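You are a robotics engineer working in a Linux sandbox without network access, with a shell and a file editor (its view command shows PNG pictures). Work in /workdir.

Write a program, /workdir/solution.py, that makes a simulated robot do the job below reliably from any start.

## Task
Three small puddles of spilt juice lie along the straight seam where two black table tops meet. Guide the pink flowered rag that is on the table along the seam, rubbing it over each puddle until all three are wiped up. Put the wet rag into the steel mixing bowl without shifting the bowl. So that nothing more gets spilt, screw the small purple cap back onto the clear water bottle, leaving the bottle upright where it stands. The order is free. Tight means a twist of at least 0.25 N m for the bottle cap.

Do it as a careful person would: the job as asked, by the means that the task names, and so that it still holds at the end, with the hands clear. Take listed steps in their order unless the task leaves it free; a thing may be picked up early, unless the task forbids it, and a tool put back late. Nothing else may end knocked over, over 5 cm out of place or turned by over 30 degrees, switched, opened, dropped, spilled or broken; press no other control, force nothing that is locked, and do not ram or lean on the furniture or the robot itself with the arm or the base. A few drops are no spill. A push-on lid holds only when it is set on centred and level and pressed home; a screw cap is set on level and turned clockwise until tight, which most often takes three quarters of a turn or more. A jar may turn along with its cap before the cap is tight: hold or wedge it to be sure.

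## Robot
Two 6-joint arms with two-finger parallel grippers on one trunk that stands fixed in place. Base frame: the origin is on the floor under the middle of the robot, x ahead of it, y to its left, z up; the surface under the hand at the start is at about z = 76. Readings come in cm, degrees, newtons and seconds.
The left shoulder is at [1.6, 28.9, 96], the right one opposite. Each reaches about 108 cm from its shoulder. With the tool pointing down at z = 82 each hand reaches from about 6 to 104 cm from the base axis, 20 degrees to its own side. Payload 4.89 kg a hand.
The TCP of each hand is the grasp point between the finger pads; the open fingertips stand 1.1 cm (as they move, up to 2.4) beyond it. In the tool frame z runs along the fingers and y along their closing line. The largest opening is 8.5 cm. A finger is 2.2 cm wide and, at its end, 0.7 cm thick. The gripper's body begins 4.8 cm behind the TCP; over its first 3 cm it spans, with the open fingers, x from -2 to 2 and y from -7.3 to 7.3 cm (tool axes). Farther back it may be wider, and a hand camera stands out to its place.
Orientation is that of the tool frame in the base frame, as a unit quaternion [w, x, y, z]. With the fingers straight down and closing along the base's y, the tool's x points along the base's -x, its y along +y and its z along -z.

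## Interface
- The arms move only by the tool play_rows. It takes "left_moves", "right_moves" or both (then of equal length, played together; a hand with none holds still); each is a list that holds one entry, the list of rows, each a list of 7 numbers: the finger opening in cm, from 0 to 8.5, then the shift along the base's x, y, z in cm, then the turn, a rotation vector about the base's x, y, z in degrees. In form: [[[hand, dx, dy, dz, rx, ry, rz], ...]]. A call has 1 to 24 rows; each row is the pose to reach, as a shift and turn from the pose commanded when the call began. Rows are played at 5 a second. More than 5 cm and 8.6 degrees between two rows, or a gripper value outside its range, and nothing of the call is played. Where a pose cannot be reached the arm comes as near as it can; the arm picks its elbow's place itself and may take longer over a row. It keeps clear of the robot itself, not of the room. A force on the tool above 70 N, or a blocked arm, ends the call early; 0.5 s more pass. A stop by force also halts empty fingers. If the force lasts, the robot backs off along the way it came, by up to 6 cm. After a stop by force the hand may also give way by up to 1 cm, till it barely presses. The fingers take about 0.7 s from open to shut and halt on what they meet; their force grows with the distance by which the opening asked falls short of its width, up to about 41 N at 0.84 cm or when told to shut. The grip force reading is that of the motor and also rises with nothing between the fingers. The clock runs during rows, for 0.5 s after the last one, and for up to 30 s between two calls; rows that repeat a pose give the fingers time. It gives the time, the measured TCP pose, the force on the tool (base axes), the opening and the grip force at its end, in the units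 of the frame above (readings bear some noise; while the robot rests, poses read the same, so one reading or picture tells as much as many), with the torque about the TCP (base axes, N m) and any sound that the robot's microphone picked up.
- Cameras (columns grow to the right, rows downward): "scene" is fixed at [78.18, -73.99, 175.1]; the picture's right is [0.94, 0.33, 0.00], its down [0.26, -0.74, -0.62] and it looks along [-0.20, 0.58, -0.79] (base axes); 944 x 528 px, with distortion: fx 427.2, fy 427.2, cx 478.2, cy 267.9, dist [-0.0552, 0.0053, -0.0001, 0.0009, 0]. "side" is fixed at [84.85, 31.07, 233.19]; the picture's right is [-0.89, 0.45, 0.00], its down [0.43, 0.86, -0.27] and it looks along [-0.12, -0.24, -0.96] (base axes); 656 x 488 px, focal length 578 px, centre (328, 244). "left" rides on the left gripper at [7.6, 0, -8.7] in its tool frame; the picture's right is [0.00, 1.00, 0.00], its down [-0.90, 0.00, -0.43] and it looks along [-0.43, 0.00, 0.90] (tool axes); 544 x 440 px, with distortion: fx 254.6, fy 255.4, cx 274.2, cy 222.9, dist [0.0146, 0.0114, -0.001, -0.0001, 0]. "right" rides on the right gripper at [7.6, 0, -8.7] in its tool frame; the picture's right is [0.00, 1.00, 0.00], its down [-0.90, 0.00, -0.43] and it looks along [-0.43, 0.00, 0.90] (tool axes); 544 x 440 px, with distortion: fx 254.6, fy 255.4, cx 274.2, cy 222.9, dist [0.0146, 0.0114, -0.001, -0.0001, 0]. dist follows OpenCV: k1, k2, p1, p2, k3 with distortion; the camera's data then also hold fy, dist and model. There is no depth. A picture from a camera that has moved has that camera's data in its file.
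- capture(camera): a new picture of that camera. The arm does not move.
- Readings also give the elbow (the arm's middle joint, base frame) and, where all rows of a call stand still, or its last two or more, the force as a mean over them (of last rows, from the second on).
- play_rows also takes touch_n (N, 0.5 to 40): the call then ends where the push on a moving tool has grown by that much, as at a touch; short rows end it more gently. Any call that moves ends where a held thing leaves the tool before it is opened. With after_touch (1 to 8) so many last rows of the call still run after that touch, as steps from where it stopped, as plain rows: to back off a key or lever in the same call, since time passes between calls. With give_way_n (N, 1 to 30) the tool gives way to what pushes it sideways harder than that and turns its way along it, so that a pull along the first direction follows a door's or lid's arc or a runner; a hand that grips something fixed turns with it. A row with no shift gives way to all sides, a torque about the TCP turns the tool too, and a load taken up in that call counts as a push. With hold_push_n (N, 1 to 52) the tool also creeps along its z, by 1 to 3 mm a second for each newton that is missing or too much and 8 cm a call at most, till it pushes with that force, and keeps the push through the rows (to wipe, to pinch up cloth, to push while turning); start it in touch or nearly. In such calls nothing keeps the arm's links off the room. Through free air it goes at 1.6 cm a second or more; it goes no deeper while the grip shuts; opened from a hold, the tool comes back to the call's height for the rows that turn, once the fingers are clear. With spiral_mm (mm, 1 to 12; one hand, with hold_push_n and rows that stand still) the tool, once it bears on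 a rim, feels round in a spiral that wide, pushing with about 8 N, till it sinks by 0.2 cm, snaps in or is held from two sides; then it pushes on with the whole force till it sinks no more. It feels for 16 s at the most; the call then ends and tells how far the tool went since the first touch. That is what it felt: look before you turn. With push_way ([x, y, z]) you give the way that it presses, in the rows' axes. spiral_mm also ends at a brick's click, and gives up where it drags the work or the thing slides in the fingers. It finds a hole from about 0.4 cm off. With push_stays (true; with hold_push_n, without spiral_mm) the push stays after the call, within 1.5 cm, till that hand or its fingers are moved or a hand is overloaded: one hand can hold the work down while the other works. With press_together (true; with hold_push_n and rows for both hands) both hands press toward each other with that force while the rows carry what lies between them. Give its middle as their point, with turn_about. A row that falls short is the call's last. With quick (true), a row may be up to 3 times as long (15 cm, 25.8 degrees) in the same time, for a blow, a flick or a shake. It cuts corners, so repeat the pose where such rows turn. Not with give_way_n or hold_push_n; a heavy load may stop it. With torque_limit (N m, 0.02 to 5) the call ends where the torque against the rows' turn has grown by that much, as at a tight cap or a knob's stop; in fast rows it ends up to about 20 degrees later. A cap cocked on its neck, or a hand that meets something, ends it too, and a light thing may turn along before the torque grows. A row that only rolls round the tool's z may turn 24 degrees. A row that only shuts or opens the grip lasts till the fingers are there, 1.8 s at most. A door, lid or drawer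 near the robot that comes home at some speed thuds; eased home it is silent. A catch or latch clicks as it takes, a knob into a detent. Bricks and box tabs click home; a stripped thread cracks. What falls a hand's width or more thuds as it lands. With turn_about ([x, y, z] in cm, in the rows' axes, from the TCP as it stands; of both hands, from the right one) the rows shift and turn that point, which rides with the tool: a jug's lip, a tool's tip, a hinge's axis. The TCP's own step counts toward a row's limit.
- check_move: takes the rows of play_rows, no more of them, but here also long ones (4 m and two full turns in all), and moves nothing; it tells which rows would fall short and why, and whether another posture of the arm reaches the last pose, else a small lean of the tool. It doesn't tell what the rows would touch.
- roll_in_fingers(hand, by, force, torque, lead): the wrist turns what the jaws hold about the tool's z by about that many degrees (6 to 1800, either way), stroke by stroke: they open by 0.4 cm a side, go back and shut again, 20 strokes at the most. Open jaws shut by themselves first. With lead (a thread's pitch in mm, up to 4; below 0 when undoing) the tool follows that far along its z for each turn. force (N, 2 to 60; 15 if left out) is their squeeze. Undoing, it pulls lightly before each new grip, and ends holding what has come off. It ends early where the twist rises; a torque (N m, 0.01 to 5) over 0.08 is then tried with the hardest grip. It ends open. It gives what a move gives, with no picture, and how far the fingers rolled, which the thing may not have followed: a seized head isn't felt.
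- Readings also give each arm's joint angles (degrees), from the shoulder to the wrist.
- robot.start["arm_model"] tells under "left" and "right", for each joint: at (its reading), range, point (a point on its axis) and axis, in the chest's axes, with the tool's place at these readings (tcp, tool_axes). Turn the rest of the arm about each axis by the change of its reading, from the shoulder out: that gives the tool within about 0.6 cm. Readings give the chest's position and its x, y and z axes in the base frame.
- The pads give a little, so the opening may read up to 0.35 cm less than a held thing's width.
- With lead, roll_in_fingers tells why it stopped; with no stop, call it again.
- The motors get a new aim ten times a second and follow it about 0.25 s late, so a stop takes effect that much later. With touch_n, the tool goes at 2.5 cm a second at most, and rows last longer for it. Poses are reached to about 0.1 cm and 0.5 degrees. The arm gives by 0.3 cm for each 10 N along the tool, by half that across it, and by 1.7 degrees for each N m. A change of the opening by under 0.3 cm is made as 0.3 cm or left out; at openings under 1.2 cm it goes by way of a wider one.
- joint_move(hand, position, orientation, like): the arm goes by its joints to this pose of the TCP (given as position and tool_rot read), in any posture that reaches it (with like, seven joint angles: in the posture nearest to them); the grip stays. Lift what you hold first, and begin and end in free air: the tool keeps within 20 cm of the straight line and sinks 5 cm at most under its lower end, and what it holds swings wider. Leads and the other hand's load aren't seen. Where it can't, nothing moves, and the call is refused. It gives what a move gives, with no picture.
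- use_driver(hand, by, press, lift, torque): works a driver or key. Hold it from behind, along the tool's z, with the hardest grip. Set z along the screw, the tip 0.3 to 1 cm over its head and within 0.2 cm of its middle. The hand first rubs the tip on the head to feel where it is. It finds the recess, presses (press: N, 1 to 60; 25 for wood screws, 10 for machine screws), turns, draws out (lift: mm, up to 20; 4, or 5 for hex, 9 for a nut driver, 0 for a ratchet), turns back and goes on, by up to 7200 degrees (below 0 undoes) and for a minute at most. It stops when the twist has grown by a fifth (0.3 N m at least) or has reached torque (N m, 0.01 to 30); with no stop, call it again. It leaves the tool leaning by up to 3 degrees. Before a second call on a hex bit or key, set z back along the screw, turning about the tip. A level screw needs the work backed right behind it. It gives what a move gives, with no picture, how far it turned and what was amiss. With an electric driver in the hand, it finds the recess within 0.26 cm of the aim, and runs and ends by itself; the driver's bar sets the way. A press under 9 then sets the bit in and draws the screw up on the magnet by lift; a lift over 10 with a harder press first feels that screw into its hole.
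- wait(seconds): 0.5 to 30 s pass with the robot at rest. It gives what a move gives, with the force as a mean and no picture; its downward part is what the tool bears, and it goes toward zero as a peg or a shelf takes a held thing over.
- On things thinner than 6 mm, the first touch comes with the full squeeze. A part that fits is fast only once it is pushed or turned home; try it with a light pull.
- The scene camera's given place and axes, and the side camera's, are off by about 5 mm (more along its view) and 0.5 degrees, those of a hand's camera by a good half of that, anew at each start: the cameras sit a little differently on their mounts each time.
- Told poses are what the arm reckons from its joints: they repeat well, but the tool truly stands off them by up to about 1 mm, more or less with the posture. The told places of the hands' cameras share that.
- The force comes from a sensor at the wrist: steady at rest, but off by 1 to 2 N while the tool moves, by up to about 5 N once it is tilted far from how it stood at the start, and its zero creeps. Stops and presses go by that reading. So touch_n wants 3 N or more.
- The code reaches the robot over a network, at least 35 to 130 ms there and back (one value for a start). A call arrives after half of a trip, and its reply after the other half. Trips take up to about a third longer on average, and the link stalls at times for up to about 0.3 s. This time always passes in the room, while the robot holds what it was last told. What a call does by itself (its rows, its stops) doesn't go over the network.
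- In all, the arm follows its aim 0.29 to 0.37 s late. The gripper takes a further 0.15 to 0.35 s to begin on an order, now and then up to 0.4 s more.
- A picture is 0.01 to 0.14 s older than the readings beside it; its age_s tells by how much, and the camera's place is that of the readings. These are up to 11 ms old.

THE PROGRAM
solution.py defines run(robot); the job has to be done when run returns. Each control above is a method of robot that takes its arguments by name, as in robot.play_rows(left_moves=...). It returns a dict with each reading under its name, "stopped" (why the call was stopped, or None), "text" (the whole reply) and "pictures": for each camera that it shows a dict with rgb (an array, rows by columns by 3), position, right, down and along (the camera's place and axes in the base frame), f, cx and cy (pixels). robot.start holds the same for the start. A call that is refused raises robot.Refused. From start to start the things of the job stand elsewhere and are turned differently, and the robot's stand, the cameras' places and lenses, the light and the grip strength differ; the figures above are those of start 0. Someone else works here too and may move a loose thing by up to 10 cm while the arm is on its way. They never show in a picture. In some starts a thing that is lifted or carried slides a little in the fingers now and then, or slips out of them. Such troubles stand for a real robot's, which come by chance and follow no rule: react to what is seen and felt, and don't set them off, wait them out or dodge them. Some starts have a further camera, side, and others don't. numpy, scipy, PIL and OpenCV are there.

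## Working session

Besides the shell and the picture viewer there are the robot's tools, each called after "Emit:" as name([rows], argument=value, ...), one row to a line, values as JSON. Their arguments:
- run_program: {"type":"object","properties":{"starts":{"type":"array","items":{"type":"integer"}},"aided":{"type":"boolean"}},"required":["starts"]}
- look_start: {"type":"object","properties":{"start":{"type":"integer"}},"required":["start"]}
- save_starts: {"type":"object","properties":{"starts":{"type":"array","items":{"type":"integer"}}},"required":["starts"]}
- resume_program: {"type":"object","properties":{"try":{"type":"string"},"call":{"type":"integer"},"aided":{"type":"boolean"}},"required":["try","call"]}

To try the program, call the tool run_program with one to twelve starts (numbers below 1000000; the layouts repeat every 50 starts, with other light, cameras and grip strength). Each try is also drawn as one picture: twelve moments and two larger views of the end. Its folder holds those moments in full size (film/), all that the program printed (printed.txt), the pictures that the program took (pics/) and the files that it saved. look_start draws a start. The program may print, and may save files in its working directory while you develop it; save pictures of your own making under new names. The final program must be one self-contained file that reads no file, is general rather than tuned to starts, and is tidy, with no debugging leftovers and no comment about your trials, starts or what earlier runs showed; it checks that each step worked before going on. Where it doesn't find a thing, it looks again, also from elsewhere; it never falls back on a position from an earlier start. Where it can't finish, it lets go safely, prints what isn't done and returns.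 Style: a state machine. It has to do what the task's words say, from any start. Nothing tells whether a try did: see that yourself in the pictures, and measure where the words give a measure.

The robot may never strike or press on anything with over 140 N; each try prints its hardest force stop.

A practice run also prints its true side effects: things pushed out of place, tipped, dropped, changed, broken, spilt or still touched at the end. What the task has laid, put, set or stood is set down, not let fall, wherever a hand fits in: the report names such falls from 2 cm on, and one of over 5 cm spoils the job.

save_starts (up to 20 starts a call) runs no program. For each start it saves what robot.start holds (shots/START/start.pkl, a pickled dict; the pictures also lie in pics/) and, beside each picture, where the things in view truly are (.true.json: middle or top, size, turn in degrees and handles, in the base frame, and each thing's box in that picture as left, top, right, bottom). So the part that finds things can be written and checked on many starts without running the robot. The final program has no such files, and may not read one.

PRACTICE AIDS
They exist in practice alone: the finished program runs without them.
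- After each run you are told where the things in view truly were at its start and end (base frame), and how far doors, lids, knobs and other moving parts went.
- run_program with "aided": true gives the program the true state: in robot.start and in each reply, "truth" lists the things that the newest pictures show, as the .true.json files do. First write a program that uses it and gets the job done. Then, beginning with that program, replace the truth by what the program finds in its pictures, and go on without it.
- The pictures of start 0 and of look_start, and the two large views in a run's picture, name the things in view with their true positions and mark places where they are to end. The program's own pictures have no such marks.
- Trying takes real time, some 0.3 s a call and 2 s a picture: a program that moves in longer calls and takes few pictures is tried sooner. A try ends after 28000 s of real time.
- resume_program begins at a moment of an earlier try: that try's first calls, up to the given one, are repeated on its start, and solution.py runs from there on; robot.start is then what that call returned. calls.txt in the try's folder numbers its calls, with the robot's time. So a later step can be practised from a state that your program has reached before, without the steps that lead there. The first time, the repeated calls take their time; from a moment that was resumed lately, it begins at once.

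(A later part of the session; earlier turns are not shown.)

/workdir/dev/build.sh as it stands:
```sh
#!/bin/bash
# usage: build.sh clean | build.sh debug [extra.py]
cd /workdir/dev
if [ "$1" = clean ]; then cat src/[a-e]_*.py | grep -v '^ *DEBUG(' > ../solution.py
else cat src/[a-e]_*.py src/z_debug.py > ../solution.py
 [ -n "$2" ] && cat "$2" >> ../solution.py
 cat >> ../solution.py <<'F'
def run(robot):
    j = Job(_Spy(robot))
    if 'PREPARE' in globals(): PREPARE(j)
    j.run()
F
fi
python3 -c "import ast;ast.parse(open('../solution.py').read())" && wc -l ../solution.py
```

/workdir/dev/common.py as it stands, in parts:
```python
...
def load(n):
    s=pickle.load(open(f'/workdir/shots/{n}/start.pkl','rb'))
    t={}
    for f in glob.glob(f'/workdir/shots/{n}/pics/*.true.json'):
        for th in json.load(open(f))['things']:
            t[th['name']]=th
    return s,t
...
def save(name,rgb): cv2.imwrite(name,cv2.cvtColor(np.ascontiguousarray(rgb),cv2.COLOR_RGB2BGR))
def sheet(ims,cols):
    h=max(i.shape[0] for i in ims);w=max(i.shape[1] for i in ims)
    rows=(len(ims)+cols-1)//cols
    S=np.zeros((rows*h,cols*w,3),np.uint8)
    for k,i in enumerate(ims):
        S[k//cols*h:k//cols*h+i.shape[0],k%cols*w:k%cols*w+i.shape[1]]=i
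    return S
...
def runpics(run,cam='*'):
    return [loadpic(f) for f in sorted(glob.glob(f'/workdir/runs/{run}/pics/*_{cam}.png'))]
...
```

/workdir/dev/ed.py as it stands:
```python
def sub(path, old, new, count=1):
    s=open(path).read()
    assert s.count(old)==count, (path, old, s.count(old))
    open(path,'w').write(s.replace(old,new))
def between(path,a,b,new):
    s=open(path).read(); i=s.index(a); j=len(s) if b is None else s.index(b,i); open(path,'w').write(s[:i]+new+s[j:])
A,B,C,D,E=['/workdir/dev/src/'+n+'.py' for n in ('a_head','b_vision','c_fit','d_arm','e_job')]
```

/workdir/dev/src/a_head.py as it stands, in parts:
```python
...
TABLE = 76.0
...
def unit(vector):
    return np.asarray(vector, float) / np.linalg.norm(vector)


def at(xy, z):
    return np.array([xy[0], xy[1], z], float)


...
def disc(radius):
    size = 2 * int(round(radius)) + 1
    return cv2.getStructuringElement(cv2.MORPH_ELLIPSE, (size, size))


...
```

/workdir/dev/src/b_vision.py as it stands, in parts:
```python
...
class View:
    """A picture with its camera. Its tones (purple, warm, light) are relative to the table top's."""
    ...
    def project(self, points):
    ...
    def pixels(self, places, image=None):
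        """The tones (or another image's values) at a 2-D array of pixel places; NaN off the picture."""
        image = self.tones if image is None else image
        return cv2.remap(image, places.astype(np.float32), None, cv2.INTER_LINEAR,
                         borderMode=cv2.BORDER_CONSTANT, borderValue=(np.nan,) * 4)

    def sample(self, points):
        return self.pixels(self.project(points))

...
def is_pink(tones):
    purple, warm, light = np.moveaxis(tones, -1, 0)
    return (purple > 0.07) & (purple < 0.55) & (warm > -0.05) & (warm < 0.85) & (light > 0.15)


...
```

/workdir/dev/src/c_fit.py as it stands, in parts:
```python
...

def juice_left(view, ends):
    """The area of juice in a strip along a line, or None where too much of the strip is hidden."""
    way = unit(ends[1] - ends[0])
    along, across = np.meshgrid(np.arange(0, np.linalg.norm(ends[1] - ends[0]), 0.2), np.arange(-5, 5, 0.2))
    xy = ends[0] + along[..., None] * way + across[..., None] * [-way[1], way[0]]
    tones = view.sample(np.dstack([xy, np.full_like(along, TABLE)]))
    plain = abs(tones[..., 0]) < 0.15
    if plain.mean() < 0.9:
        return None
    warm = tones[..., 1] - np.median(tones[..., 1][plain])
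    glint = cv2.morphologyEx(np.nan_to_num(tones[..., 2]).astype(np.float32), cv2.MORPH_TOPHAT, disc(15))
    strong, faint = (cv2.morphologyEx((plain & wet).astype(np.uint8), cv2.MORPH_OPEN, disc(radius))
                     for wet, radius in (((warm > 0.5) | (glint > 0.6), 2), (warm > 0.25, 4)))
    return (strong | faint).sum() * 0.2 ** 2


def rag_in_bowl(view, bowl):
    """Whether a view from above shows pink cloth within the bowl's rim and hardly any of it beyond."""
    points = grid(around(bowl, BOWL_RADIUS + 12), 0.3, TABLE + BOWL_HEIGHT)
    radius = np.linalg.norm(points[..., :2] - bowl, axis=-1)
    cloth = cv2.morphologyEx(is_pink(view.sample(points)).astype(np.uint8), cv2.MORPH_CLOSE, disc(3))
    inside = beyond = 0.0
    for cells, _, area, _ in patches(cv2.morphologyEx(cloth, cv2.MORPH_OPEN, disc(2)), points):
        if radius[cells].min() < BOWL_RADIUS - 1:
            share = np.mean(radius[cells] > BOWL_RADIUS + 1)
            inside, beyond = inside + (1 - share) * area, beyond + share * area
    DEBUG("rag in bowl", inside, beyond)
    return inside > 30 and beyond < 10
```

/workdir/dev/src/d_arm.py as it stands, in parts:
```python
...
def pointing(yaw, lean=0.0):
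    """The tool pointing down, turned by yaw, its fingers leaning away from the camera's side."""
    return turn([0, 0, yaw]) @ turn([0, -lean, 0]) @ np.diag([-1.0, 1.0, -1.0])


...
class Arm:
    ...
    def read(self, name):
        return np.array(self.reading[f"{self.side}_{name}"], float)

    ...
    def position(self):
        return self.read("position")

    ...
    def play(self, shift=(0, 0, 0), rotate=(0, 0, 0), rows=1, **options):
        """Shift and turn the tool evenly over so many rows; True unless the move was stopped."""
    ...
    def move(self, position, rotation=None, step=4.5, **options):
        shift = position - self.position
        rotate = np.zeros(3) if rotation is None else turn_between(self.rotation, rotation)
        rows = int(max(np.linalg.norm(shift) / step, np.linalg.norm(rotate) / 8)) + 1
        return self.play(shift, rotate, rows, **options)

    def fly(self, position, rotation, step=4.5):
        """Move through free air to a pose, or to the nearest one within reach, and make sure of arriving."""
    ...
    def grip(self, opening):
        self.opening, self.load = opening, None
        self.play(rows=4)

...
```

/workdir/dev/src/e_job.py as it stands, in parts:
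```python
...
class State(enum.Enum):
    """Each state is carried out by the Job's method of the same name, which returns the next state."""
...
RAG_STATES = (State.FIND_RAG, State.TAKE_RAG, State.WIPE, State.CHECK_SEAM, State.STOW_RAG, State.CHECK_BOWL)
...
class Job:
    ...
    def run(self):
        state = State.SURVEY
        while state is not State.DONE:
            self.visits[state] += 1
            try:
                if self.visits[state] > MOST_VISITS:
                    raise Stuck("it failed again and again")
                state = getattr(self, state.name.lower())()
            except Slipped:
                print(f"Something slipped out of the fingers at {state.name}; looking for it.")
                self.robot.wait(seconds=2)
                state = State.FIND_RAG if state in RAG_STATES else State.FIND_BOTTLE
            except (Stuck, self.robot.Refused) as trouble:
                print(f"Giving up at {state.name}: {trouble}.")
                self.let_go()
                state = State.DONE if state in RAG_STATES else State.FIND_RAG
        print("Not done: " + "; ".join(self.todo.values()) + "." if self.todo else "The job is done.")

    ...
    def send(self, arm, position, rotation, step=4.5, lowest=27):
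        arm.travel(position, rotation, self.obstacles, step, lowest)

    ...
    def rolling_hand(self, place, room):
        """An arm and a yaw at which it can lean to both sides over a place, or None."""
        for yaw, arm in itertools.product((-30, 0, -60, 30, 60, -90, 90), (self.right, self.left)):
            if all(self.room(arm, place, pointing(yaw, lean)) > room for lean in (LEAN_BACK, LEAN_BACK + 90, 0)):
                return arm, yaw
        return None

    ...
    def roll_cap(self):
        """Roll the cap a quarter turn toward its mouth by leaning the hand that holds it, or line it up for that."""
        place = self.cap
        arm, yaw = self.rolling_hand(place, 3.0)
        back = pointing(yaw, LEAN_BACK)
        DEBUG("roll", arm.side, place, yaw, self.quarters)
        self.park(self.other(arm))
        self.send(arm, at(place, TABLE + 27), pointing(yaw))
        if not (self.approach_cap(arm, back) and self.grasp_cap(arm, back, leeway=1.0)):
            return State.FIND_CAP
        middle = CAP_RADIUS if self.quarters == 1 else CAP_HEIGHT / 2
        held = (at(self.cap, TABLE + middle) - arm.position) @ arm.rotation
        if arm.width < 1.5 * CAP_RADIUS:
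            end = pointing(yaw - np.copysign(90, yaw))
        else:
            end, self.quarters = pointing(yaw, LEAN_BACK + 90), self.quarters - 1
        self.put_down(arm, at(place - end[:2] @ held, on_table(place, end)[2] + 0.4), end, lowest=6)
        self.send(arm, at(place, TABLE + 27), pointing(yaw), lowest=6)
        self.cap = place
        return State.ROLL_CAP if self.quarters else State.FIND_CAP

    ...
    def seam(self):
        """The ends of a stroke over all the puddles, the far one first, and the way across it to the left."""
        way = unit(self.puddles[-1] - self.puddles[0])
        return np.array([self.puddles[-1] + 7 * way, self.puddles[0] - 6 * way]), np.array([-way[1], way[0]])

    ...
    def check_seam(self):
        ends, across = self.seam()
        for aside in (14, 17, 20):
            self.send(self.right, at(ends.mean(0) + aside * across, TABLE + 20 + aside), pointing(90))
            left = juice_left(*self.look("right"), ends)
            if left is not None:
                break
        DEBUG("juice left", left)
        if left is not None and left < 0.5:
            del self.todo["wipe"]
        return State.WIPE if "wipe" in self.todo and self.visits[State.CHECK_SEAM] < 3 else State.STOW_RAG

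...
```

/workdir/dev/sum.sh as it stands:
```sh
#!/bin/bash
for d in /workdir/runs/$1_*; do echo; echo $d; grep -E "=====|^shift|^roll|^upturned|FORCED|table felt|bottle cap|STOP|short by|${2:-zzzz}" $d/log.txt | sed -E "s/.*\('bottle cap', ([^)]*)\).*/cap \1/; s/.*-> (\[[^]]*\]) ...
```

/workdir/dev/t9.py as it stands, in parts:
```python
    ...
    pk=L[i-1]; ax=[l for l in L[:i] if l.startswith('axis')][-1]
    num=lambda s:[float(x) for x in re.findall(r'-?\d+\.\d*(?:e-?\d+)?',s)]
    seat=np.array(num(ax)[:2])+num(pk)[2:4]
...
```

```bash
cd /workdir/dev; cat t8.py | head -20; cat > t30.py <<'P'
from common import *
import sys
exec(''.join(open(f'/workdir/dev/src/{n}.py').read() for n in('a_head','b_vision','c_fit','d_arm')))
def DEBUG(*a): pass
ps=[p for p in runpics('032_start31','right') if abs(p['position'][2]-118.7)<1.5]
print([p['name'] for p in ps])
ims=[]
for p in ps:
    v=View(p)
    ends=np.array([[81.25,-40.5],[48.2,-40.5]])
    way = unit(ends[1] - ends[0])
    along, across = np.meshgrid(np.arange(0, np.linalg.norm(ends[1] - ends[0]), 0.2), np.arange(-5, 5, 0.2))
    xy = ends[0] + along[..., None] * way + across[..., None] * [-way[1], way[0]]
    P=np.dstack([xy, np.full_like(along, TABLE)])
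    tones = v.sample(P)
    rgb=v.pixels(v.project(P),v.rgb)
    plain = abs(tones[..., 0]) < 0.15
    warm = tones[..., 1] - np.median(tones[..., 1][plain])
    glint = cv2.morphologyEx(np.nan_to_num(tones[..., 2]).astype(np.float32), cv2.MORPH_TOPHAT, disc(15))
    a=np.clip(rgb*1.6,0,255).astype(np.uint8)
    m=np.dstack([(warm>0.5)*255,(glint>0.6)*255,(warm>0.25)*255]).astype(np.uint8)
    ims+= [cv2.resize(a,None,fx=3,fy=3,interpolation=cv2.INTER_CUBIC),cv2.resize(m,None,fx=3,fy=3,interpolation=0)]
    print(juice_left(v,ends))
save('/tmp/a.png',np.vstack([sheet(ims,2)[:,:990], np.pad(ps[0]['rgb'],((0,0),(0,990-544),(0,0)))]))
P
python3 t30.py
```

```text
import re,glob,sys,ast
from common import *
src=''.join(open(f).read() for f in sorted(glob.glob('src/[a-e]_*.py')))
DEBUG=lambda *a:None
exec(src)
def captures(run):
    L=open(f'../runs/{run}/log.txt').read().split('\n')
    files=sorted(glob.glob(f'../runs/{run}/pics/*_left.png'))[1:]
    idx=[i for i,l in enumerate(L) if 'capture left' in l]
    assert len(idx)==len(files),(run,len(idx),len(files))
    for i,f in zip(idx,files):
        b=re.search(r"'water bottle', (\[[^]]*\])",L[i])
        yield f,L[i+1:i+3],(np.array(ast.literal_eval(b[1])) if b else None)
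if __name__=='__main__':
  ims=[]
  for run in sorted(os.path.basename(d) for d in glob.glob('../runs/015_*')):
    for f,nxt,b in captures(run):
        fit=[l for l in nxt if l.startswith('fit')]
        if fit and 'None' in fit[0]:
            p=loadpic(f); v=View(p)
['162_right', '182_right', '201_right', '203_right']
3.3200000000000007
1.5200000000000002
1.5200000000000002
None
numpy/_core/fromnumeric.py:3860: RuntimeWarning: Mean of empty slice.
  return _methods._mean(a, axis=axis, dtype=dtype,
numpy/_core/_methods.py:144: RuntimeWarning: invalid value encountered in divide
  ret = ret.dtype.type(ret / rcount)
/workdir/dev/t30.py:20: RuntimeWarning: invalid value encountered in cast
  a=np.clip(rgb*1.6,0,255).astype(np.uint8)
```

View /tmp/a.png

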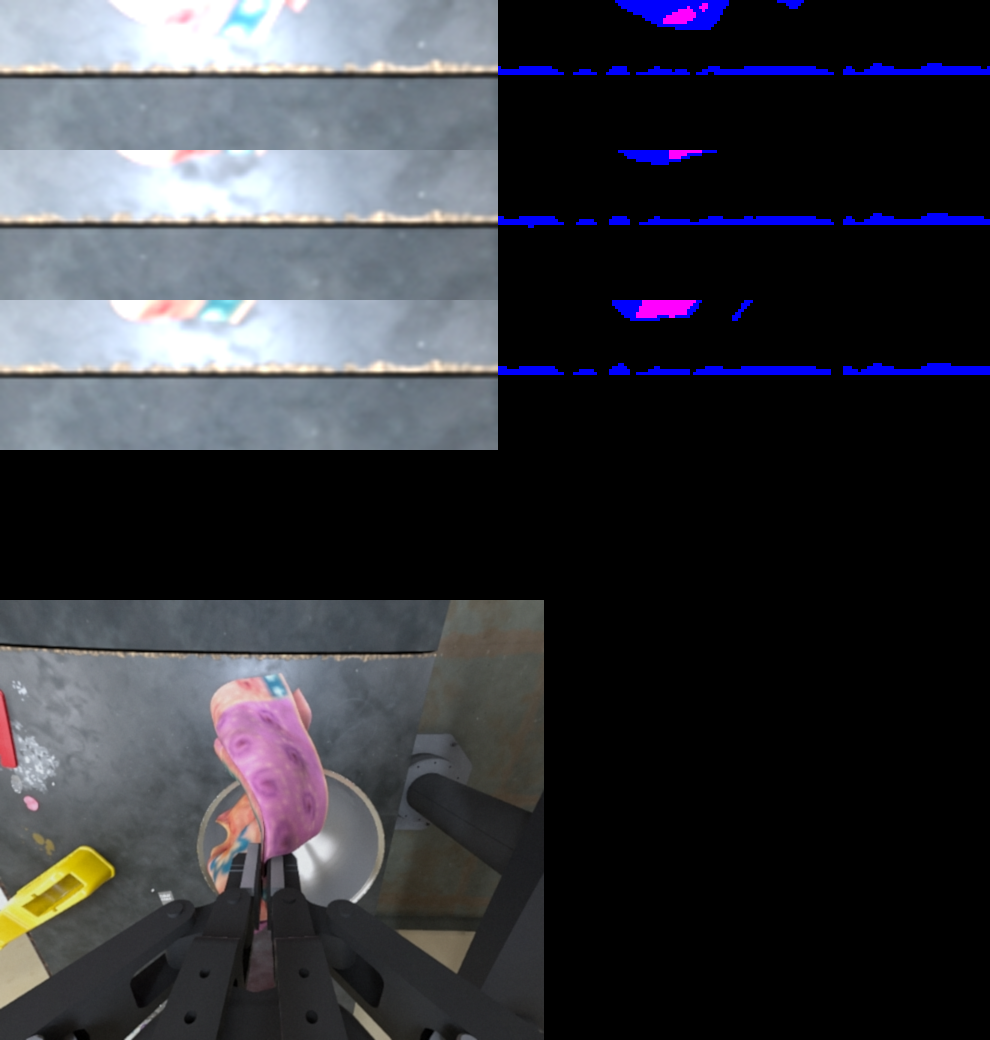

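```bash
cd /workdir/dev; python3 - <<'P'
from ed import *
between(C,'def juice_left','def rag_in_bowl','''def juice_left(view, ends):
    """The area of juice in a strip along a line, or None where the rag or anything else hides the line."""
    way = unit(ends[1] - ends[0])
    along, across = np.meshgrid(np.arange(0, np.linalg.norm(ends[1] - ends[0]), 0.2), np.arange(-10, 10, 0.2))
    xy = ends[0] + along[..., None] * way + across[..., None] * [-way[1], way[0]]
    tones = view.sample(np.dstack([xy, np.full_like(along, TABLE)]))
    rag = cv2.dilate(cv2.morphologyEx(is_pink(tones).astype(np.uint8), cv2.MORPH_OPEN, disc(3)), disc(14))
    plain = (abs(tones[..., 0] + 0.05) < 0.2) & (rag == 0) & (abs(across) < 4)
    if plain[abs(across) < 2.5].mean() < 0.97:
        return None
    warm = tones[..., 1] - np.median(tones[..., 1][plain])
    glint = cv2.morphologyEx(np.nan_to_num(tones[..., 2]).astype(np.float32), cv2.MORPH_TOPHAT, disc(15))
    strong, faint = (cv2.morphologyEx((plain & wet).astype(np.uint8), cv2.MORPH_OPEN, disc(radius))
                     for wet, radius in (((warm > 0.5) | (glint > 0.6), 2), (warm > 0.25, 4)))
    return (strong | faint).sum() * 0.2 ** 2


''')
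sub(E,'''        for aside in (14, 17, 20):
            self.send(self.right, at(ends.mean(0) + aside * across, TABLE + 20 + aside), pointing(90))
''','''        for yaw, aside in ((90, 14), (0, 15), (0, 21)):
            self.send(self.right, at(ends.mean(0) + aside * across, TABLE + 20 + aside), pointing(yaw))
''')
P
cat > t30.py <<'P'
from common import *
import sys,re
exec(''.join(open(f'/workdir/dev/src/{n}.py').read() for n in('a_head','b_vision','c_fit','d_arm')))
def DEBUG(*a): pass
for run in sorted(glob.glob('/workdir/runs/032_*')):
    run=os.path.basename(run)
    L=open(f'/workdir/runs/{run}/log.txt').read()
    pud=np.array([float(x) for x in re.findall(r'-?\d+\.\d*',L[L.index('survey ['):].split('=====')[0])][4:10]).reshape(3,2)
    way=unit(pud[-1]-pud[0]); ends=np.array([pud[-1]+7*way,pud[0]-6*way])
    print(run,ends.round(1).tolist(),[(p['name'],juice_left(View(p),ends)) for p in runpics(run,'right') if juice_left(View(p),ends) is not None or abs(p['position'][2]-118.7)<1])
P
python3 t30.py; cat t6.py | head -40
```

```text
032_start16 [[76.1, -34.6], [43.0, -34.6]] [('000_right', np.float64(41.440000000000005)), ('004_right', np.float64(51.68000000000001)), ('009_right', np.float64(51.32000000000001)), ('132_right', np.float64(51.40000000000001)), ('166_right', np.float64(0.0)), ('168_right', None)]
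032_start31 [[81.3, -40.5], [48.2, -40.5]] [('000_right', np.float64(47.60000000000001)), ('004_right', np.float64(50.64000000000001)), ('009_right', np.float64(49.44000000000001)), ('128_right', np.float64(49.88000000000001)), ('162_right', None), ('182_right', None), ('201_right', None)]
032_start34 [[81.2, -40.1], [48.2, -39.8]] [('000_right', np.float64(43.36000000000001)), ('004_right', np.float64(48.64000000000001)), ('010_right', np.float64(48.80000000000001)), ('127_right', np.float64(48.64000000000001)), ('160_right', None)]
032_start35 [[81.2, -40.7], [48.2, -40.6]] [('000_right', np.float64(38.20000000000001)), ('004_right', np.float64(49.00000000000001)), ('010_right', np.float64(49.52000000000001)), ('142_right', np.float64(48.44000000000001)), ('176_right', np.float64(0.0))]
from common import *
exec(''.join(open(f'src/{f}.py').read() for f in ('a_head','b_vision','c_fit','d_arm')))
for r,y in (('014_start0',-40.2),('014_start3',-40.2),('014_start6',-35.1),('014_start16',-35.1)):
    dx={'014_start3':-5,'014_start6':5}.get(r,0)
    ends=np.array([[76+dx,y],[43+dx,y]])
    for p in runpics(r,'right')[3:9]:
        view=View(p)
        way = unit(ends[1] - ends[0])
        along, across = np.meshgrid(np.arange(0, np.linalg.norm(ends[1] - ends[0]), 0.2), np.arange(-5, 5, 0.2))
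        xy = ends[0] + along[..., None] * way + across[..., None] * [-way[1], way[0]]
        tones = view.sample(np.dstack([xy, np.full_like(along, TABLE)]))
        plain = abs(tones[..., 0]) < 0.15
        warm=np.nan_to_num(tones[...,1]-np.median(tones[...,1][plain])).astype(np.float32)
        light=np.nan_to_num(tones[...,2]).astype(np.float32)
        top=cv2.morphologyEx(cv2.medianBlur(light,5),cv2.MORPH_TOPHAT,disc(15))
        print(r,p['name'],np.round(p['position'],0),'plain %.2f'%plain.mean(),'warm',[round(float(cv2.erode(warm*plain,disc(k)).max()),2) for k in (1,2,3)],'tophat',[round(float(cv2.erode(top*plain,disc(k)).max()),2) for k in (1,2,3)])
```

```bash
cd /workdir/dev; python3 - <<'P'
from ed import *
sub(E,'''        for yaw, aside in ((90, 14), (0, 15), (0, 21)):
            self.send(self.right, at(ends.mean(0) + aside * across, TABLE + 20 + aside), pointing(yaw))
''','''        for yaw, aside in ((0, 15), (90, 14), (0, -15)):
            self.send(self.right, at(ends.mean(0) + aside * across, TABLE + 35), pointing(yaw))
''')
sub(E,'''                state = State.DONE if state in RAG_STATES else State.FIND_RAG
''','''                state = State.DONE if state in RAG_STATES or self.bowl is None else State.FIND_RAG
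''')
sub(E,'''        place = self.cap
        arm, yaw = self.rolling_hand(place, 3.0)
''','''        place, hand = self.cap, self.rolling_hand(self.cap, 3.0)
        if hand is None:
            return State.SHIFT_CAP
        arm, yaw = hand
''')
P
python3 - <<'P'
import re,glob,ast,numpy as np,os
for f in sorted(glob.glob('/workdir/runs/*/log.txt')):
    L=open(f).read()
    for name in ('steel mixing','water bottle','spare flower','bottle cap'):
        ps=[np.array(ast.literal_eval(m)) for m in re.findall(r"\('"+name+r"', (\[[^]]*\])",L)]
        if not ps: continue
        ps=np.array(ps)
        if name in('spare flower','bottle cap'):
            k=0
            st=L.find('table felt') if name=='bottle cap' else L.find('===== wipe')
            ps=np.array([ast.literal_eval(m) for m in re.findall(r"\('"+name+r"', (\[[^]]*\])",L[:st] if st>0 else L)])
            if len(ps)==0: continue
        d=np.linalg.norm(ps[:,:2]-ps[0,:2],axis=1).max()
        if d>1: print(f.split('/')[-2],name,ps[0],round(d,1))
P
cat x_drop.py x_caponly.py
```

```text
012_start2 bottle cap [57.  22.  76.7] 48.1
012_start8 bottle cap [62.  27.  76.7] 49.6
014_start0 bottle cap [57.  17.  76.7] 46.6
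014_start16 bottle cap [57.  22.  76.7] 36.1
014_start3 bottle cap [52.  17.  76.7] 48.6
014_start6 steel mixing [66.6  0.6 82.2] 1.8
014_start6 bottle cap [62.  22.  76.7] 39.5
015_start0 bottle cap [57.  17.  76.7] 46.5
015_start11 bottle cap [57.  17.  76.7] 35.7
015_start12 bottle cap [62.  22.  76.7] 36.0
015_start15 bottle cap [62.  22.  76.7] 41.1
015_start18 bottle cap [57.  27.  76.7] 36.1
015_start26 bottle cap [57.  17.  76.7] 42.0
015_start3 bottle cap [52.  17.  76.7] 35.9
015_start31 water bottle [92.2 36.1 87.8] 3.5
015_start31 bottle cap [62.  17.  76.7] 36.3
015_start38 steel mixing [51.5  1.1 82.2] 5.3
015_start38 bottle cap [57.  27.  76.7] 35.9
015_start49 bottle cap [57.  27.  76.7] 36.0
015_start6 bottle cap [62.  22.  76.7] 39.3
015_start8 bottle cap [62.  27.  76.7] 36.0
016_start31 bottle cap [91.  37.4 99.4] 3.3
Job.find_rag = lambda self: State.DONE
_aim = Job.aim_cap
def _aim2(self):
    if self.visits[State.AIM_CAP] <= DROPS:
        arm = self.left
        rng = np.random.default_rng(int(self.bowl[0] * 1000) + self.visits[State.AIM_CAP])
        arm.rise(rng.uniform(4, 16))
        arm.opening = 3.8; arm.load = None
        arm.play(rows=3); arm.grip(0)
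        DEBUG('FORCED DROP from', arm.position)
        raise Slipped
    DEBUG('===== would aim'); self.left.rise(22); self.look('left'); self.put_down(self.left, self.left.load.position, self.left.load.rotation); self.left.rise(15); self.look('left')
    return State.DONE
Job.aim_cap = _aim2
DROPS = 3
Job.find_rag = lambda self: State.DONE
```

```bash
cd /workdir/dev; python3 - <<'P'
from common import *
m={}
for n,v in ((36,0),(37,1),(39,2),(16,2),(40,3),(41,4)):
    s,t=load(n); c=t['steel mixing bowl']; c=c.get('centre') or c.get('middle'); m[(round(c[0],1),round(c[1],1))]=v; print(n,c)
open('x_ragdrop.py','w').write('''
_V=%r
Job.find_bottle = lambda self: State.FIND_RAG
def PREPARE(job):
    c=[t['centre'] for t in job.robot.start['truth'] if t['name'].startswith('steel')][0]
    job.variant=min(_V.items(),key=lambda kv:np.hypot(kv[0][0]-c[0],kv[0][1]-c[1]))[1]; job.dropped=False
    DEBUG('FORCED variant',job.variant)
def _drop(job):
    arm=job.right; job.dropped=True
    arm.opening=2.5; arm.load=None; arm.play(rows=4); arm.grip(0)
    DEBUG('FORCED DROP from',arm.position); raise Slipped
_wipe,_check,_stow=Job.wipe,Job.check_seam,Job.stow_rag
def _wipe2(self):
    if not self.dropped:
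        arm=self.right; ends,across=self.seam()
        if self.variant==0: _drop(self)
        if self.variant==4: self.send(arm,at((ends[0]+self.rag)/2,TABLE+27),pointing(45)); _drop(self)
        if self.variant==1:
            self.send(arm,at(ends[0],TABLE+27),pointing(90)); arm.fly(at(ends[0],TABLE+5.5),pointing(90),step=3.5); arm.move(at(ends[0],TABLE),step=1.0,touch_n=4)
            arm.move(at(ends.mean(0),arm.position[2]),step=1.5,hold_push_n=8); _drop(self)
    return _wipe(self)
def _check2(self):
    if not self.dropped and self.variant==2:
        ends,across=self.seam(); self.send(self.right,at(ends.mean(0)+15*across,TABLE+35),pointing(0)); _drop(self)
    return _check(self)
def _stow2(self):
    if not self.dropped and self.variant==3:
        self.send(self.right,at(self.bowl+[3,-2],TABLE+33),pointing(90)); _drop(self)
    return _stow(self)
Job.wipe,Job.check_seam,Job.stow_rag=_wipe2,_check2,_stow2
''' % m)
P
./build.sh debug x_ragdrop.py
```

```text
36 [62.7, -9.4, 82.2]
37 [53.1, -3.7, 82.2]
39 [50.3, 5.0, 82.2]
16 [59.7, -14.9, 82.2]
40 [57.6, 2.0, 82.2]
41 [61.6, -9.0, 82.2]
1411 ../solution.py
```

Emit:
run_program(starts=[36,37,39,16,40,41], aided=true)

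```text
start 36: the program ran to its end; ended at 121 s after 72 calls; force stops 0; side effects: none; picture: runs/033_start36/film.png
truly, at the start (base frame, cm): spare flowered rag middle [91.3, -47.1, 76.7], its own corners [[92.7, -32.9, 76.1], [85.5, -47.9, 76.2], [89.2, -60.9, 76.2], [94.5, -45.6, 78.5]], 41% lying open; steel mixing bowl middle [62.7, -9.4, 82.2], turned -85.0 degrees; water bottle middle [87.2, 36.1, 87.8], turned 38.0 degrees; bucket lid middle [55.6, 45.3, 103.8], turned 90.0 degrees; bottle cap middle [57.0, 17.0, 76.7], turned 90.0 degrees; birthday candle pack middle [76.7, 15.8, 76.9], turned 90.0 degrees; red bucket middle [55.6, 45.3, 88.8], turned 90.0 degrees
truly, at the end (base frame, cm): spare flowered rag middle [61.5, -8.1, 79.0], its own corners [[59.2, -10.7, 76.4], [59.2, -15.2, 78.2], [62.6, -10.1, 76.4], [62.1, -2.5, 78.2]], 13% lying open; steel mixing bowl middle [62.7, -9.4, 82.2], turned -85.0 degrees; water bottle middle [87.2, 36.1, 87.8], turned 38.0 degrees; bucket lid middle [55.6, 45.3, 103.8], turned 90.0 degrees; bottle cap middle [57.0, 17.0, 76.7], turned 90.0 degrees; birthday candle pack middle [76.7, 15.8, 76.9], turned 90.0 degrees; red bucket middle [55.6, 45.3, 88.8], turned 90.0 degrees; torn wrapper middle [82.1, 6.3, 76.0], its own corners [[84.1, 2.7, 76.0], [82.9, 10.4, 76.0], [80.1, 10.0, 76.1], [81.3, 2.3, 76.0]], 100% lying open
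Something slipped out of the fingers at WIPE; looking for it.
Not done: the cap is not screwed tight onto the bottle.

start 37: the program ran to its end; ended at 148 s after 74 calls; force stops 0; side effects: none; picture: runs/033_start37/film.png
truly, at the start (base frame, cm): spare flowered rag middle [96.3, -42.1, 76.7], its own corners [[97.7, -27.9, 76.1], [90.5, -42.9, 76.2], [94.2, -55.9, 76.2], [99.5, -40.6, 78.5]], 41% lying open; steel mixing bowl middle [53.1, -3.7, 82.2], turned 83.0 degrees; water bottle middle [92.2, 41.1, 87.8], turned 38.0 degrees; bucket lid middle [60.6, 50.3, 103.8], turned 90.0 degrees; bottle cap middle [62.0, 22.0, 76.7], turned 90.0 degrees; red bucket middle [60.6, 50.3, 88.8], turned 90.0 degrees
truly, at the end (base frame, cm): spare flowered rag middle [53.2, -3.7, 78.6], its own corners [[53.4, -9.8, 77.1], [57.9, -7.5, 77.1], [52.7, 3.1, 78.3], [49.6, -5.9, 77.8]], 12% lying open; steel mixing bowl middle [53.1, -3.7, 82.2], turned 83.0 degrees; water bottle middle [92.2, 41.1, 87.8], turned 38.0 degrees; bucket lid middle [60.6, 50.3, 103.8], turned 90.0 degrees; bottle cap middle [62.0, 22.0, 76.7], turned 90.0 degrees; red bucket middle [60.6, 50.3, 88.8], turned 90.0 degrees
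Something slipped out of the fingers at WIPE; looking for it.
Not done: the cap is not screwed tight onto the bottle.

start 39: the program ran to its end; ended at 243 s after 110 calls; force stops 0; side effects: none; picture: runs/033_start39/film.png
truly, at the start (base frame, cm): spare flowered rag middle [91.3, -37.1, 76.7], its own corners [[92.7, -22.9, 76.1], [85.5, -37.9, 76.2], [89.2, -50.9, 76.2], [94.5, -35.6, 78.5]], 41% lying open; steel mixing bowl middle [50.3, 5.0, 82.2], turned -3.0 degrees; water bottle middle [87.2, 46.1, 87.8], turned 38.0 degrees; bucket lid middle [55.6, 55.3, 103.8], turned 90.0 degrees; bottle cap middle [57.0, 27.0, 76.7], turned 90.0 degrees; birthday candle pack middle [76.7, 25.8, 76.9], turned 90.0 degrees
truly, at the end (base frame, cm): spare flowered rag middle [50.2, 5.8, 78.6], its own corners [[45.4, 3.7, 76.5], [50.1, 2.9, 76.5], [51.6, 4.2, 76.4], [48.0, 11.8, 78.3]], 14% lying open; steel mixing bowl middle [50.3, 5.0, 82.2], turned -3.0 degrees; water bottle middle [87.2, 46.1, 87.8], turned 38.0 degrees; bucket lid middle [55.6, 55.3, 103.8], turned 90.0 degrees; bottle cap middle [57.0, 27.0, 76.7], turned 90.0 degrees; red bucket middle [55.6, 55.3, 88.8], turned 90.0 degrees
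truly, parts that move: spray bottle trigger turns from 0 (shut) to 20 (open) degrees: -0 at the start, -0 to -0 on the way, -0 at the end
Something slipped out of the fingers at CHECK_SEAM; looking for it.
Not done: the cap is not screwed tight onto the bottle; the puddles are not wiped up.

start 16: the program ran to its end; ended at 225 s after 200 calls; force stops 0; side effects: none; picture: runs/033_start16/film.png
truly, at the start (base frame, cm): spare flowered rag middle [91.3, -42.1, 76.7], its own corners [[92.7, -27.9, 76.1], [85.5, -42.9, 76.2], [89.2, -55.9, 76.2], [94.5, -40.6, 78.5]], 41% lying open; steel mixing bowl middle [59.7, -14.9, 82.2], turned -175.0 degrees; water bottle middle [87.2, 41.1, 87.8], turned 38.0 degrees; bucket lid middle [55.6, 50.3, 103.8], turned 90.0 degrees; bottle cap middle [57.0, 22.0, 76.7], turned 90.0 degrees; red bucket middle [55.6, 50.3, 88.8], turned 90.0 degrees
truly, at the end (base frame, cm): spare flowered rag middle [61.2, -17.2, 79.1], its own corners [[54.4, -17.7, 77.0], [50.8, -14.3, 80.8], [60.2, -23.1, 79.8], [71.0, -16.1, 85.6]], 23% lying open; steel mixing bowl middle [59.7, -14.9, 82.2], turned -175.0 degrees; water bottle middle [87.2, 41.1, 87.8], turned 38.0 degrees; bucket lid middle [55.6, 50.3, 103.8], turned 90.0 degrees; red bucket middle [55.6, 50.3, 88.8], turned 90.0 degrees
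Something slipped out of the fingers at CHECK_SEAM; looking for it.
Giving up at FIND_RAG: it failed again and again.
Not done: the cap is not screwed tight onto the bottle; the puddles are not wiped up; the rag is not in the bowl.

start 40: the program ran to its end; ended at 295 s after 292 calls; force stops 0; side effects: none; picture: runs/033_start40/film.png
truly, at the start (base frame, cm): spare flowered rag middle [96.3, -37.1, 76.7], its own corners [[97.7, -22.9, 76.1], [90.5, -37.9, 76.2], [94.2, -50.9, 76.2], [99.5, -35.6, 78.5]], 41% lying open; steel mixing bowl middle [57.6, 2.0, 82.2], turned 6.0 degrees; water bottle middle [92.2, 46.1, 87.8], turned 38.0 degrees; bottle cap middle [62.0, 27.0, 76.7], turned 90.0 degrees; bucket lid middle [60.6, 55.3, 103.8], turned 90.0 degrees
truly, at the end (base frame, cm): spare flowered rag middle [58.3, -0.5, 78.3], its own corners [[55.7, -8.0, 81.7], [54.3, -8.4, 83.3], [64.3, -0.5, 78.2], [58.7, 7.1, 76.5]], 18% lying open; steel mixing bowl middle [57.6, 2.0, 82.2], turned 6.0 degrees; water bottle middle [92.2, 46.1, 87.8], turned 38.0 degrees; bucket lid middle [60.6, 55.3, 103.8], turned 90.0 degrees
truly, parts that move: carton lid turns from 0 (shut) to 115 (open) degrees: -0 at the start, -0 to -0 on the way, -0 at the end
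Something slipped out of the fingers at STOW_RAG; looking for it.
Giving up at FIND_RAG: it failed again and again.
Not done: the cap is not screwed tight onto the bottle; the rag is not in the bowl.

start 41: the program ran to its end; ended at 126 s after 70 calls; force stops 0; side effects: none; picture: runs/033_start41/film.png
truly, at the start (base frame, cm): spare flowered rag middle [96.3, -47.1, 76.7], its own corners [[97.7, -32.9, 76.1], [90.5, -47.9, 76.2], [94.2, -60.9, 76.2], [99.5, -45.6, 78.5]], 41% lying open; steel mixing bowl middle [61.6, -9.0, 82.2], turned 64.0 degrees; water bottle middle [92.2, 36.1, 87.8], turned 38.0 degrees; bucket lid middle [60.6, 45.3, 103.8], turned 90.0 degrees
truly, at the end (base frame, cm): spare flowered rag middle [61.9, -9.0, 78.6], its own corners [[65.0, -9.0, 77.5], [62.3, -15.6, 79.5], [65.6, -2.1, 79.0], [59.4, -4.3, 76.4]], 15% lying open; steel mixing bowl middle [61.6, -9.0, 82.2], turned 64.0 degrees; water bottle middle [92.2, 36.1, 87.8], turned 38.0 degrees; bucket lid middle [60.6, 45.3, 103.8], turned 90.0 degrees; bottle cap middle [62.0, 17.0, 76.7], turned 90.0 degrees; birthday candle pack middle [81.7, 15.8, 76.9], turned 90.0 degrees; red bucket middle [60.6, 45.3, 88.8], turned 90.0 degrees; torn wrapper middle [87.1, 6.3, 76.0], its own corners [[89.1, 2.7, 76.0], [87.9, 10.4, 76.0], [85.1, 10.0, 76.1], [86.3, 2.3, 76.0]], 100% lying open
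Something slipped out of the fingers at WIPE; looking for it.
Not done: the cap is not screwed tight onto the bottle.
```

```bash
cd /workdir; dev/sum.sh 033 'juice left|rag in bowl' | sed 's/cap \[[^|]*|//g' | tr -d '\n' | sed 's#/workdir#\n&#g' | cut -c1-900; echo; sed -n '/FORCED DROP/,$p' runs/033_start40/log.txt | cut -c1-230 | head -50
```

```text
/workdir/runs/033_start16FORCED variant 2| survey| find_rag| take_rag| wipe|FORCED DROP from [ 59.57 -19.61 110.96]| find_rag| take_rag| find_rag| take_rag| find_rag| take_rag| find_rag| take_rag| find_rag| take_rag| find_rag| take_rag| find_rag| take_rag| find_rag| take_rag| find_rag| take_rag| find_rag| take_rag| find_rag| take_rag| find_rag| take_rag| find_rag| take_rag| find_rag| take_rag|
/workdir/runs/033_start36FORCED variant 0| survey| find_rag| take_rag|FORCED DROP from [ 90.42 -46.89 102.58]| find_rag| take_rag| wipe| check_seam|juice left 0.0| stow_rag| check_bowl|rag in bowl 300.6899999999943 0.0|
/workdir/runs/033_start37FORCED variant 1| survey| find_rag| take_rag|FORCED DROP from [ 64.8  -34.28  78.85]| find_rag| take_rag| wipe| check_seam|juice left 0.0| stow_rag| check_bowl|rag in bowl 206.910000000001 0.0|
/workdir/runs/033_start39FORCED variant 2| survey| find_rag| take_rag| wipe|FORCED DROP from [ 59.75 -14.39 111.04]| find_rag| take_rag| wipe| check_seam|juice left None| wipe| check_seam|juice left None| stow_rag| check_bowl|rag in bowl 310.14000000000146 0.0|
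/workdir/runs/033_start40FORCED variant 3| survey| find_rag| take_rag| wipe| check_seam|juice left 0.0|FORCED DROP from [ 60.47  -1.79 109.03]| find_rag| take_rag| find_rag| take_rag| find_rag| take_rag| find_rag| take_rag| find_rag| take_rag| find_rag| take_rag| find_rag| take_rag| find_rag| take_rag| find_rag| take_rag| find_rag| take_rag| find_rag| take_rag| find_rag| take_rag| find_rag| take_rag| find_rag| take_rag|
/workdir/runs/033_start41FORCED variant 4| survey| find_rag| take_rag|FORCED DROP from [ 88.66 -43.79 103.08]| find_rag| take_rag| wipe| check_seam|juice left 0.0| stow_rag| check_bowl|rag in bowl 327.0599999999938 0.0|

FORCED DROP from [ 60.47  -1.79 109.03]
===== find_rag
[43] 89.0 r 4x[5.2, 0.0, 0.0, 0.0, 0.0, 0.0, 0.0]  -> [60.47, -1.79, 109.03] yaw 90.2 lean [-0.2, 0.5] F [0.3, -0.4, 0.0] T [0.06, 0.07, -0.02] w 5.24 g 0.0 
routes [3.0]
[44] 91.0 r 4x[6.0, 0.0, 0.0, 0.0, 0.0, 0.0, 0.0]  -> [60.47, -1.79, 109.03] yaw 90.2 lean [-0.2, 0.5] F [0.2, -0.5, -0.1] T [0.06, 0.06, -0.02] w 6.04 g 0.0 
[45] capture right ('spare flower', [58.3, -0.5, 78.3], None, None) ('steel mixing', [57.6, 2.0, 82.2], 6.0, 0) ('water bottle', [92.2, 46.1, 87.8], 38.0, 0) ('bottle cap', [62.0, 27.0, 76.7], 90.0, 0)
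[46] capture scene ('spare flower', [58.3, -0.5, 78.3], None, None) ('steel mixing', [57.6, 2.0, 82.2], 6.0, 0) ('water bottle', [92.2, 46.1, 87.8], 38.0, 0) ('bottle cap', [62.0, 27.0, 76.7], 90.0, 0)
[47] capture side ('spare flower', [58.3, -0.5, 78.3], None, None) ('steel mixing', [57.6, 2.0, 82.2], 6.0, 0) ('water bottle', [92.2, 46.1, 87.8], 38.0, 0) ('bottle cap', [62.0, 27.0, 76.7], 90.0, 0)
===== take_rag
routes [3.0]
routes [3.0]
[48] 94.3 r 12x[6.0, -10.24, -1.35, -7.03, -0.51, 0.25, -90.16]  -> [50.25, -3.15, 102.01] yaw -0.2 lean [-0.1, -0.3] F [0.8, -0.3, 0.1] T [0.05, 0.16, 0.0] w 6.04 g 0.1 
[49] capture right ('spare flower', [58.3, -0.5, 78.3], None, None) ('steel mixing', [57.6, 2.0, 82.2], 6.0, 0) ('water bottle', [92.2, 46.1, 87.8], 38.0, 0) ('bottle cap', [62.0, 27.0, 76.7], 90.0, 0)
[50] capture scene ('spare flower', [58.3, -0.5, 78.3], None, None) ('steel mixing', [57.6, 2.0, 82.2], 6.0, 0) ('water bottle', [92.2, 46.1, 87.8], 38.0, 0) ('bottle cap', [62.0, 27.0, 76.7], 90.0, 0)
routes [3.0]
[51] 96.6 r 6x[6.0, 8.75, 3.15, 0.99, 0.28, -0.24, -44.77]  -> [58.98, 0.02, 102.94] yaw -45.2 lean [0.2, 0.3] F [0.1, -0.2, 0.2] T [0.03, 0.01, -0.03] w 6.04 g 0.0 
[52] 98.1 r 4x[6.0, 0.02, -0.02, -17.94, -0.27, 0.24, 0.18]  -> [59.0, 0.05, 85.02] yaw -44.6 lean [-0.2, 0.1] F [0.1, -0.1, -0.2] T [0.02, 0.04, -0.01] w 6.04 g 0.0 
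[53] capture right ('spare flower', [58.3, -0.5, 78.3], None, None) ('steel mixing', [57.6, 2.0, 82.2], 6.0, 0) ('water bottle', [92.2, 46.1, 87.8], 38.0, 0) ('bottle cap', [62.0, 27.0, 76.7], 90.0, 0)
===== find_rag
[54] 99.6 r 4x[6.0, 0.0, 0.0, 17.98, 0.0, 0.0, 0.0]  -> [58.97, 0.02, 103.04] yaw -44.6 lean [-0.2, 0.2] F [0.5, -0.2, -0.5] T [0.03, 0.09, -0.02] w 6.04 g 0.1 
routes [3.0]
[55] 101.1 r 4x[6.0, 0.0, 0.0, 0.0, 0.0, 0.0, 0.0]  -> [58.98, 0.03, 103.01] yaw -44.6 lean [-0.2, 0.2] F [0.5, -0.3, -0.2] T [0.05, 0.1, -0.02] w 6.04 g 0.1 
[56] capture right ('spare flower', [58.3, -0.5, 78.3], None, None) ('steel mixing', [57.6, 2.0, 82.2], 6.0, 0) ('water bottle', [92.2, 46.1, 87.8], 38.0, 0) ('bottle cap', [62.0, 27.0, 76.7], 90.0, 0)
[57] capture scene ('spare flower', [58.3, -0.5, 78.3], None, None) ('steel mixing', [57.6, 2.0, 82.2], 6.0, 0) ('water bottle', [92.2, 46.1, 87.8], 38.0, 0) ('bottle cap', [62.0, 27.0, 76.7], 90.0, 0)
[58] capture side ('spare flower', [58.3, -0.5, 78.3], None, None) ('steel mixing', [57.6, 2.0, 82.2], 6.0, 0) ('water bottle', [92.2, 46.1, 87.8], 38.0, 0) ('bottle cap', [62.0, 27.0, 76.7], 90.0, 0)
===== take_rag
routes [3.0]
routes [3.0]
[59] 103.3 r 6x[6.0, -8.76, -3.25, -1.01, -0.12, -0.24, 44.56]  -> [50.26, -3.25, 101.98] yaw -0.1 lean [0.1, -0.0] F [0.5, 0.2, -0.3] T [-0.03, 0.13, -0.01] w 6.04 g 0.1 
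[60] capture right ('spare flower', [58.3, -0.5, 78.3], None, None) ('steel mixing', [57.6, 2.0, 82.2], 6.0, 0) ('water bottle', [92.2, 46.1, 87.8], 38.0, 0) ('bottle cap', [62.0, 27.0, 76.7], 90.0, 0)
[61] capture scene ('spare flower', [58.3, -0.5, 78.3], None, None) ('steel mixing', [57.6, 2.0, 82.2], 6.0, 0) ('water bottle', [92.2, 46.1, 87.8], 38.0, 0) ('bottle cap', [62.0, 27.0, 76.7], 90.0, 0)
routes [3.0]
[62] 104.5 r 1x[6.0, 0.0, 0.0, 1.02, 0.0, 0.0, 0.0]  -> [50.26, -3.28, 103.01] yaw -0.2 lean [0.1, -0.1] F [0.3, 0.1, 0.0] T [-0.01, 0.03, -0.04] w 6.04 g 0.1 
[63] 107.6 r 12x[6.0, 7.24, 3.28, -0.01, 0.18, 0.0, -89.77]  -> [57.52, 0.08, 103.0] yaw -89.8 lean [-0.2, -0.0] F [0.1, -0.1, 0.0] T [0.01, 0.03, -0.03] w 6.04 g 0.1 
[64] 109.3 r 5x[6.0, -0.02, -0.08, -18.0, 0.0, -0.16, -0.16]  -> [57.51, -0.05, 84.98] yaw -90.3 lean [0.1, -0.2] F [0.1, -0.1, 0.1] T [0.04, 0.02, 0.01] w 6.04 g 0.2 
[65] capture right ('spare flower', [58.3, -0.5, 78.3], None, None) ('steel mixing', [57.6, 2.0, 82.2], 6.0, 0) ('water bottle', [92.2, 46.1, 87.8], 38.0, 0) ('bottle cap', [62.0, 27.0, 76.7], 90.0, 0)
===== find_rag
[66] 111.1 r 5x[6.0, 0.0, 0.0, 18.02, 0.0, 0.0, 0.0]  -> [57.41, -0.06, 103.0] yaw -90.3 lean [0.1, -0.2] F [0.1, -0.2, -0.8] T [0.0, 0.05, -0.03] w 6.04 g 0.1 
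routes [3.0]
[67] 112.6 r 4x[6.0, 0.0, 0.0, 0.0, 0.0, 0.0, 0.0]  -> [57.41, -0.06, 102.99] yaw -90.3 lean [0.1, -0.2] F [0.1, -0.1, -0.7] T [-0.02, 0.06, -0.04] w 6.04 g 0.2 
[68] capture right ('spare flower', [58.3, -0.5, 78.3], None, None) ('steel mixing', [57.6, 2.0, 82.2], 6.0, 0) ('water bottle', [92.2, 46.1, 87.8], 38.0, 0) ('bottle cap', [62.0, 27.0, 76.7], 90.0, 0)
[69] capture scene ('spare flower', [58.3, -0.5, 78.3], None, None) ('steel mixing', [57.6, 2.0, 82.2], 6.0, 0) ('water bottle', [92.2, 46.1, 87.8], 38.0, 0) ('bottle cap', [62.0, 27.0, 76.7], 90.0, 0)
[70] capture side ('spare flower', [58.3, -0.5, 78.3], None, None) ('steel mixing', [57.6, 2.0, 82.2], 6.0, 0) ('water bottle', [92.2, 46.1, 87.8], 38.0, 0) ('bottle cap', [62.0, 27.0, 76.7], 90.0, 0)
===== take_rag
routes [3.0]
routes [3.0]
[71] 116.0 r 12x[6.0, -7.14, -3.09, -0.99, 0.13, 0.25, 90.32]  -> [50.33, -3.1, 102.03] yaw 0.2 lean [-0.0, 0.1] F [0.1, 0.0, -0.5] T [0.0, 0.03, 0.01] w 6.04 g 0.1 
[72] capture right ('spare flower', [58.3, -0.5, 78.3], None, None) ('steel mixing', [57.6, 2.0, 82.2], 6.0, 0) ('water bottle', [92.2, 46.1, 87.8], 38.0, 0) ('bottle cap', [62.0, 27.0, 76.7], 90.0, 0)
[73] capture scene ('spare flower', [58.3, -0.5, 78.3], None, None) ('steel mixing', [57.6, 2.0, 82.2], 6.0, 0) ('water bottle', [92.2, 46.1, 87.8], 38.0, 0) ('bottle cap', [62.0, 27.0, 76.7], 90.0, 0)
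routes [3.0]
```

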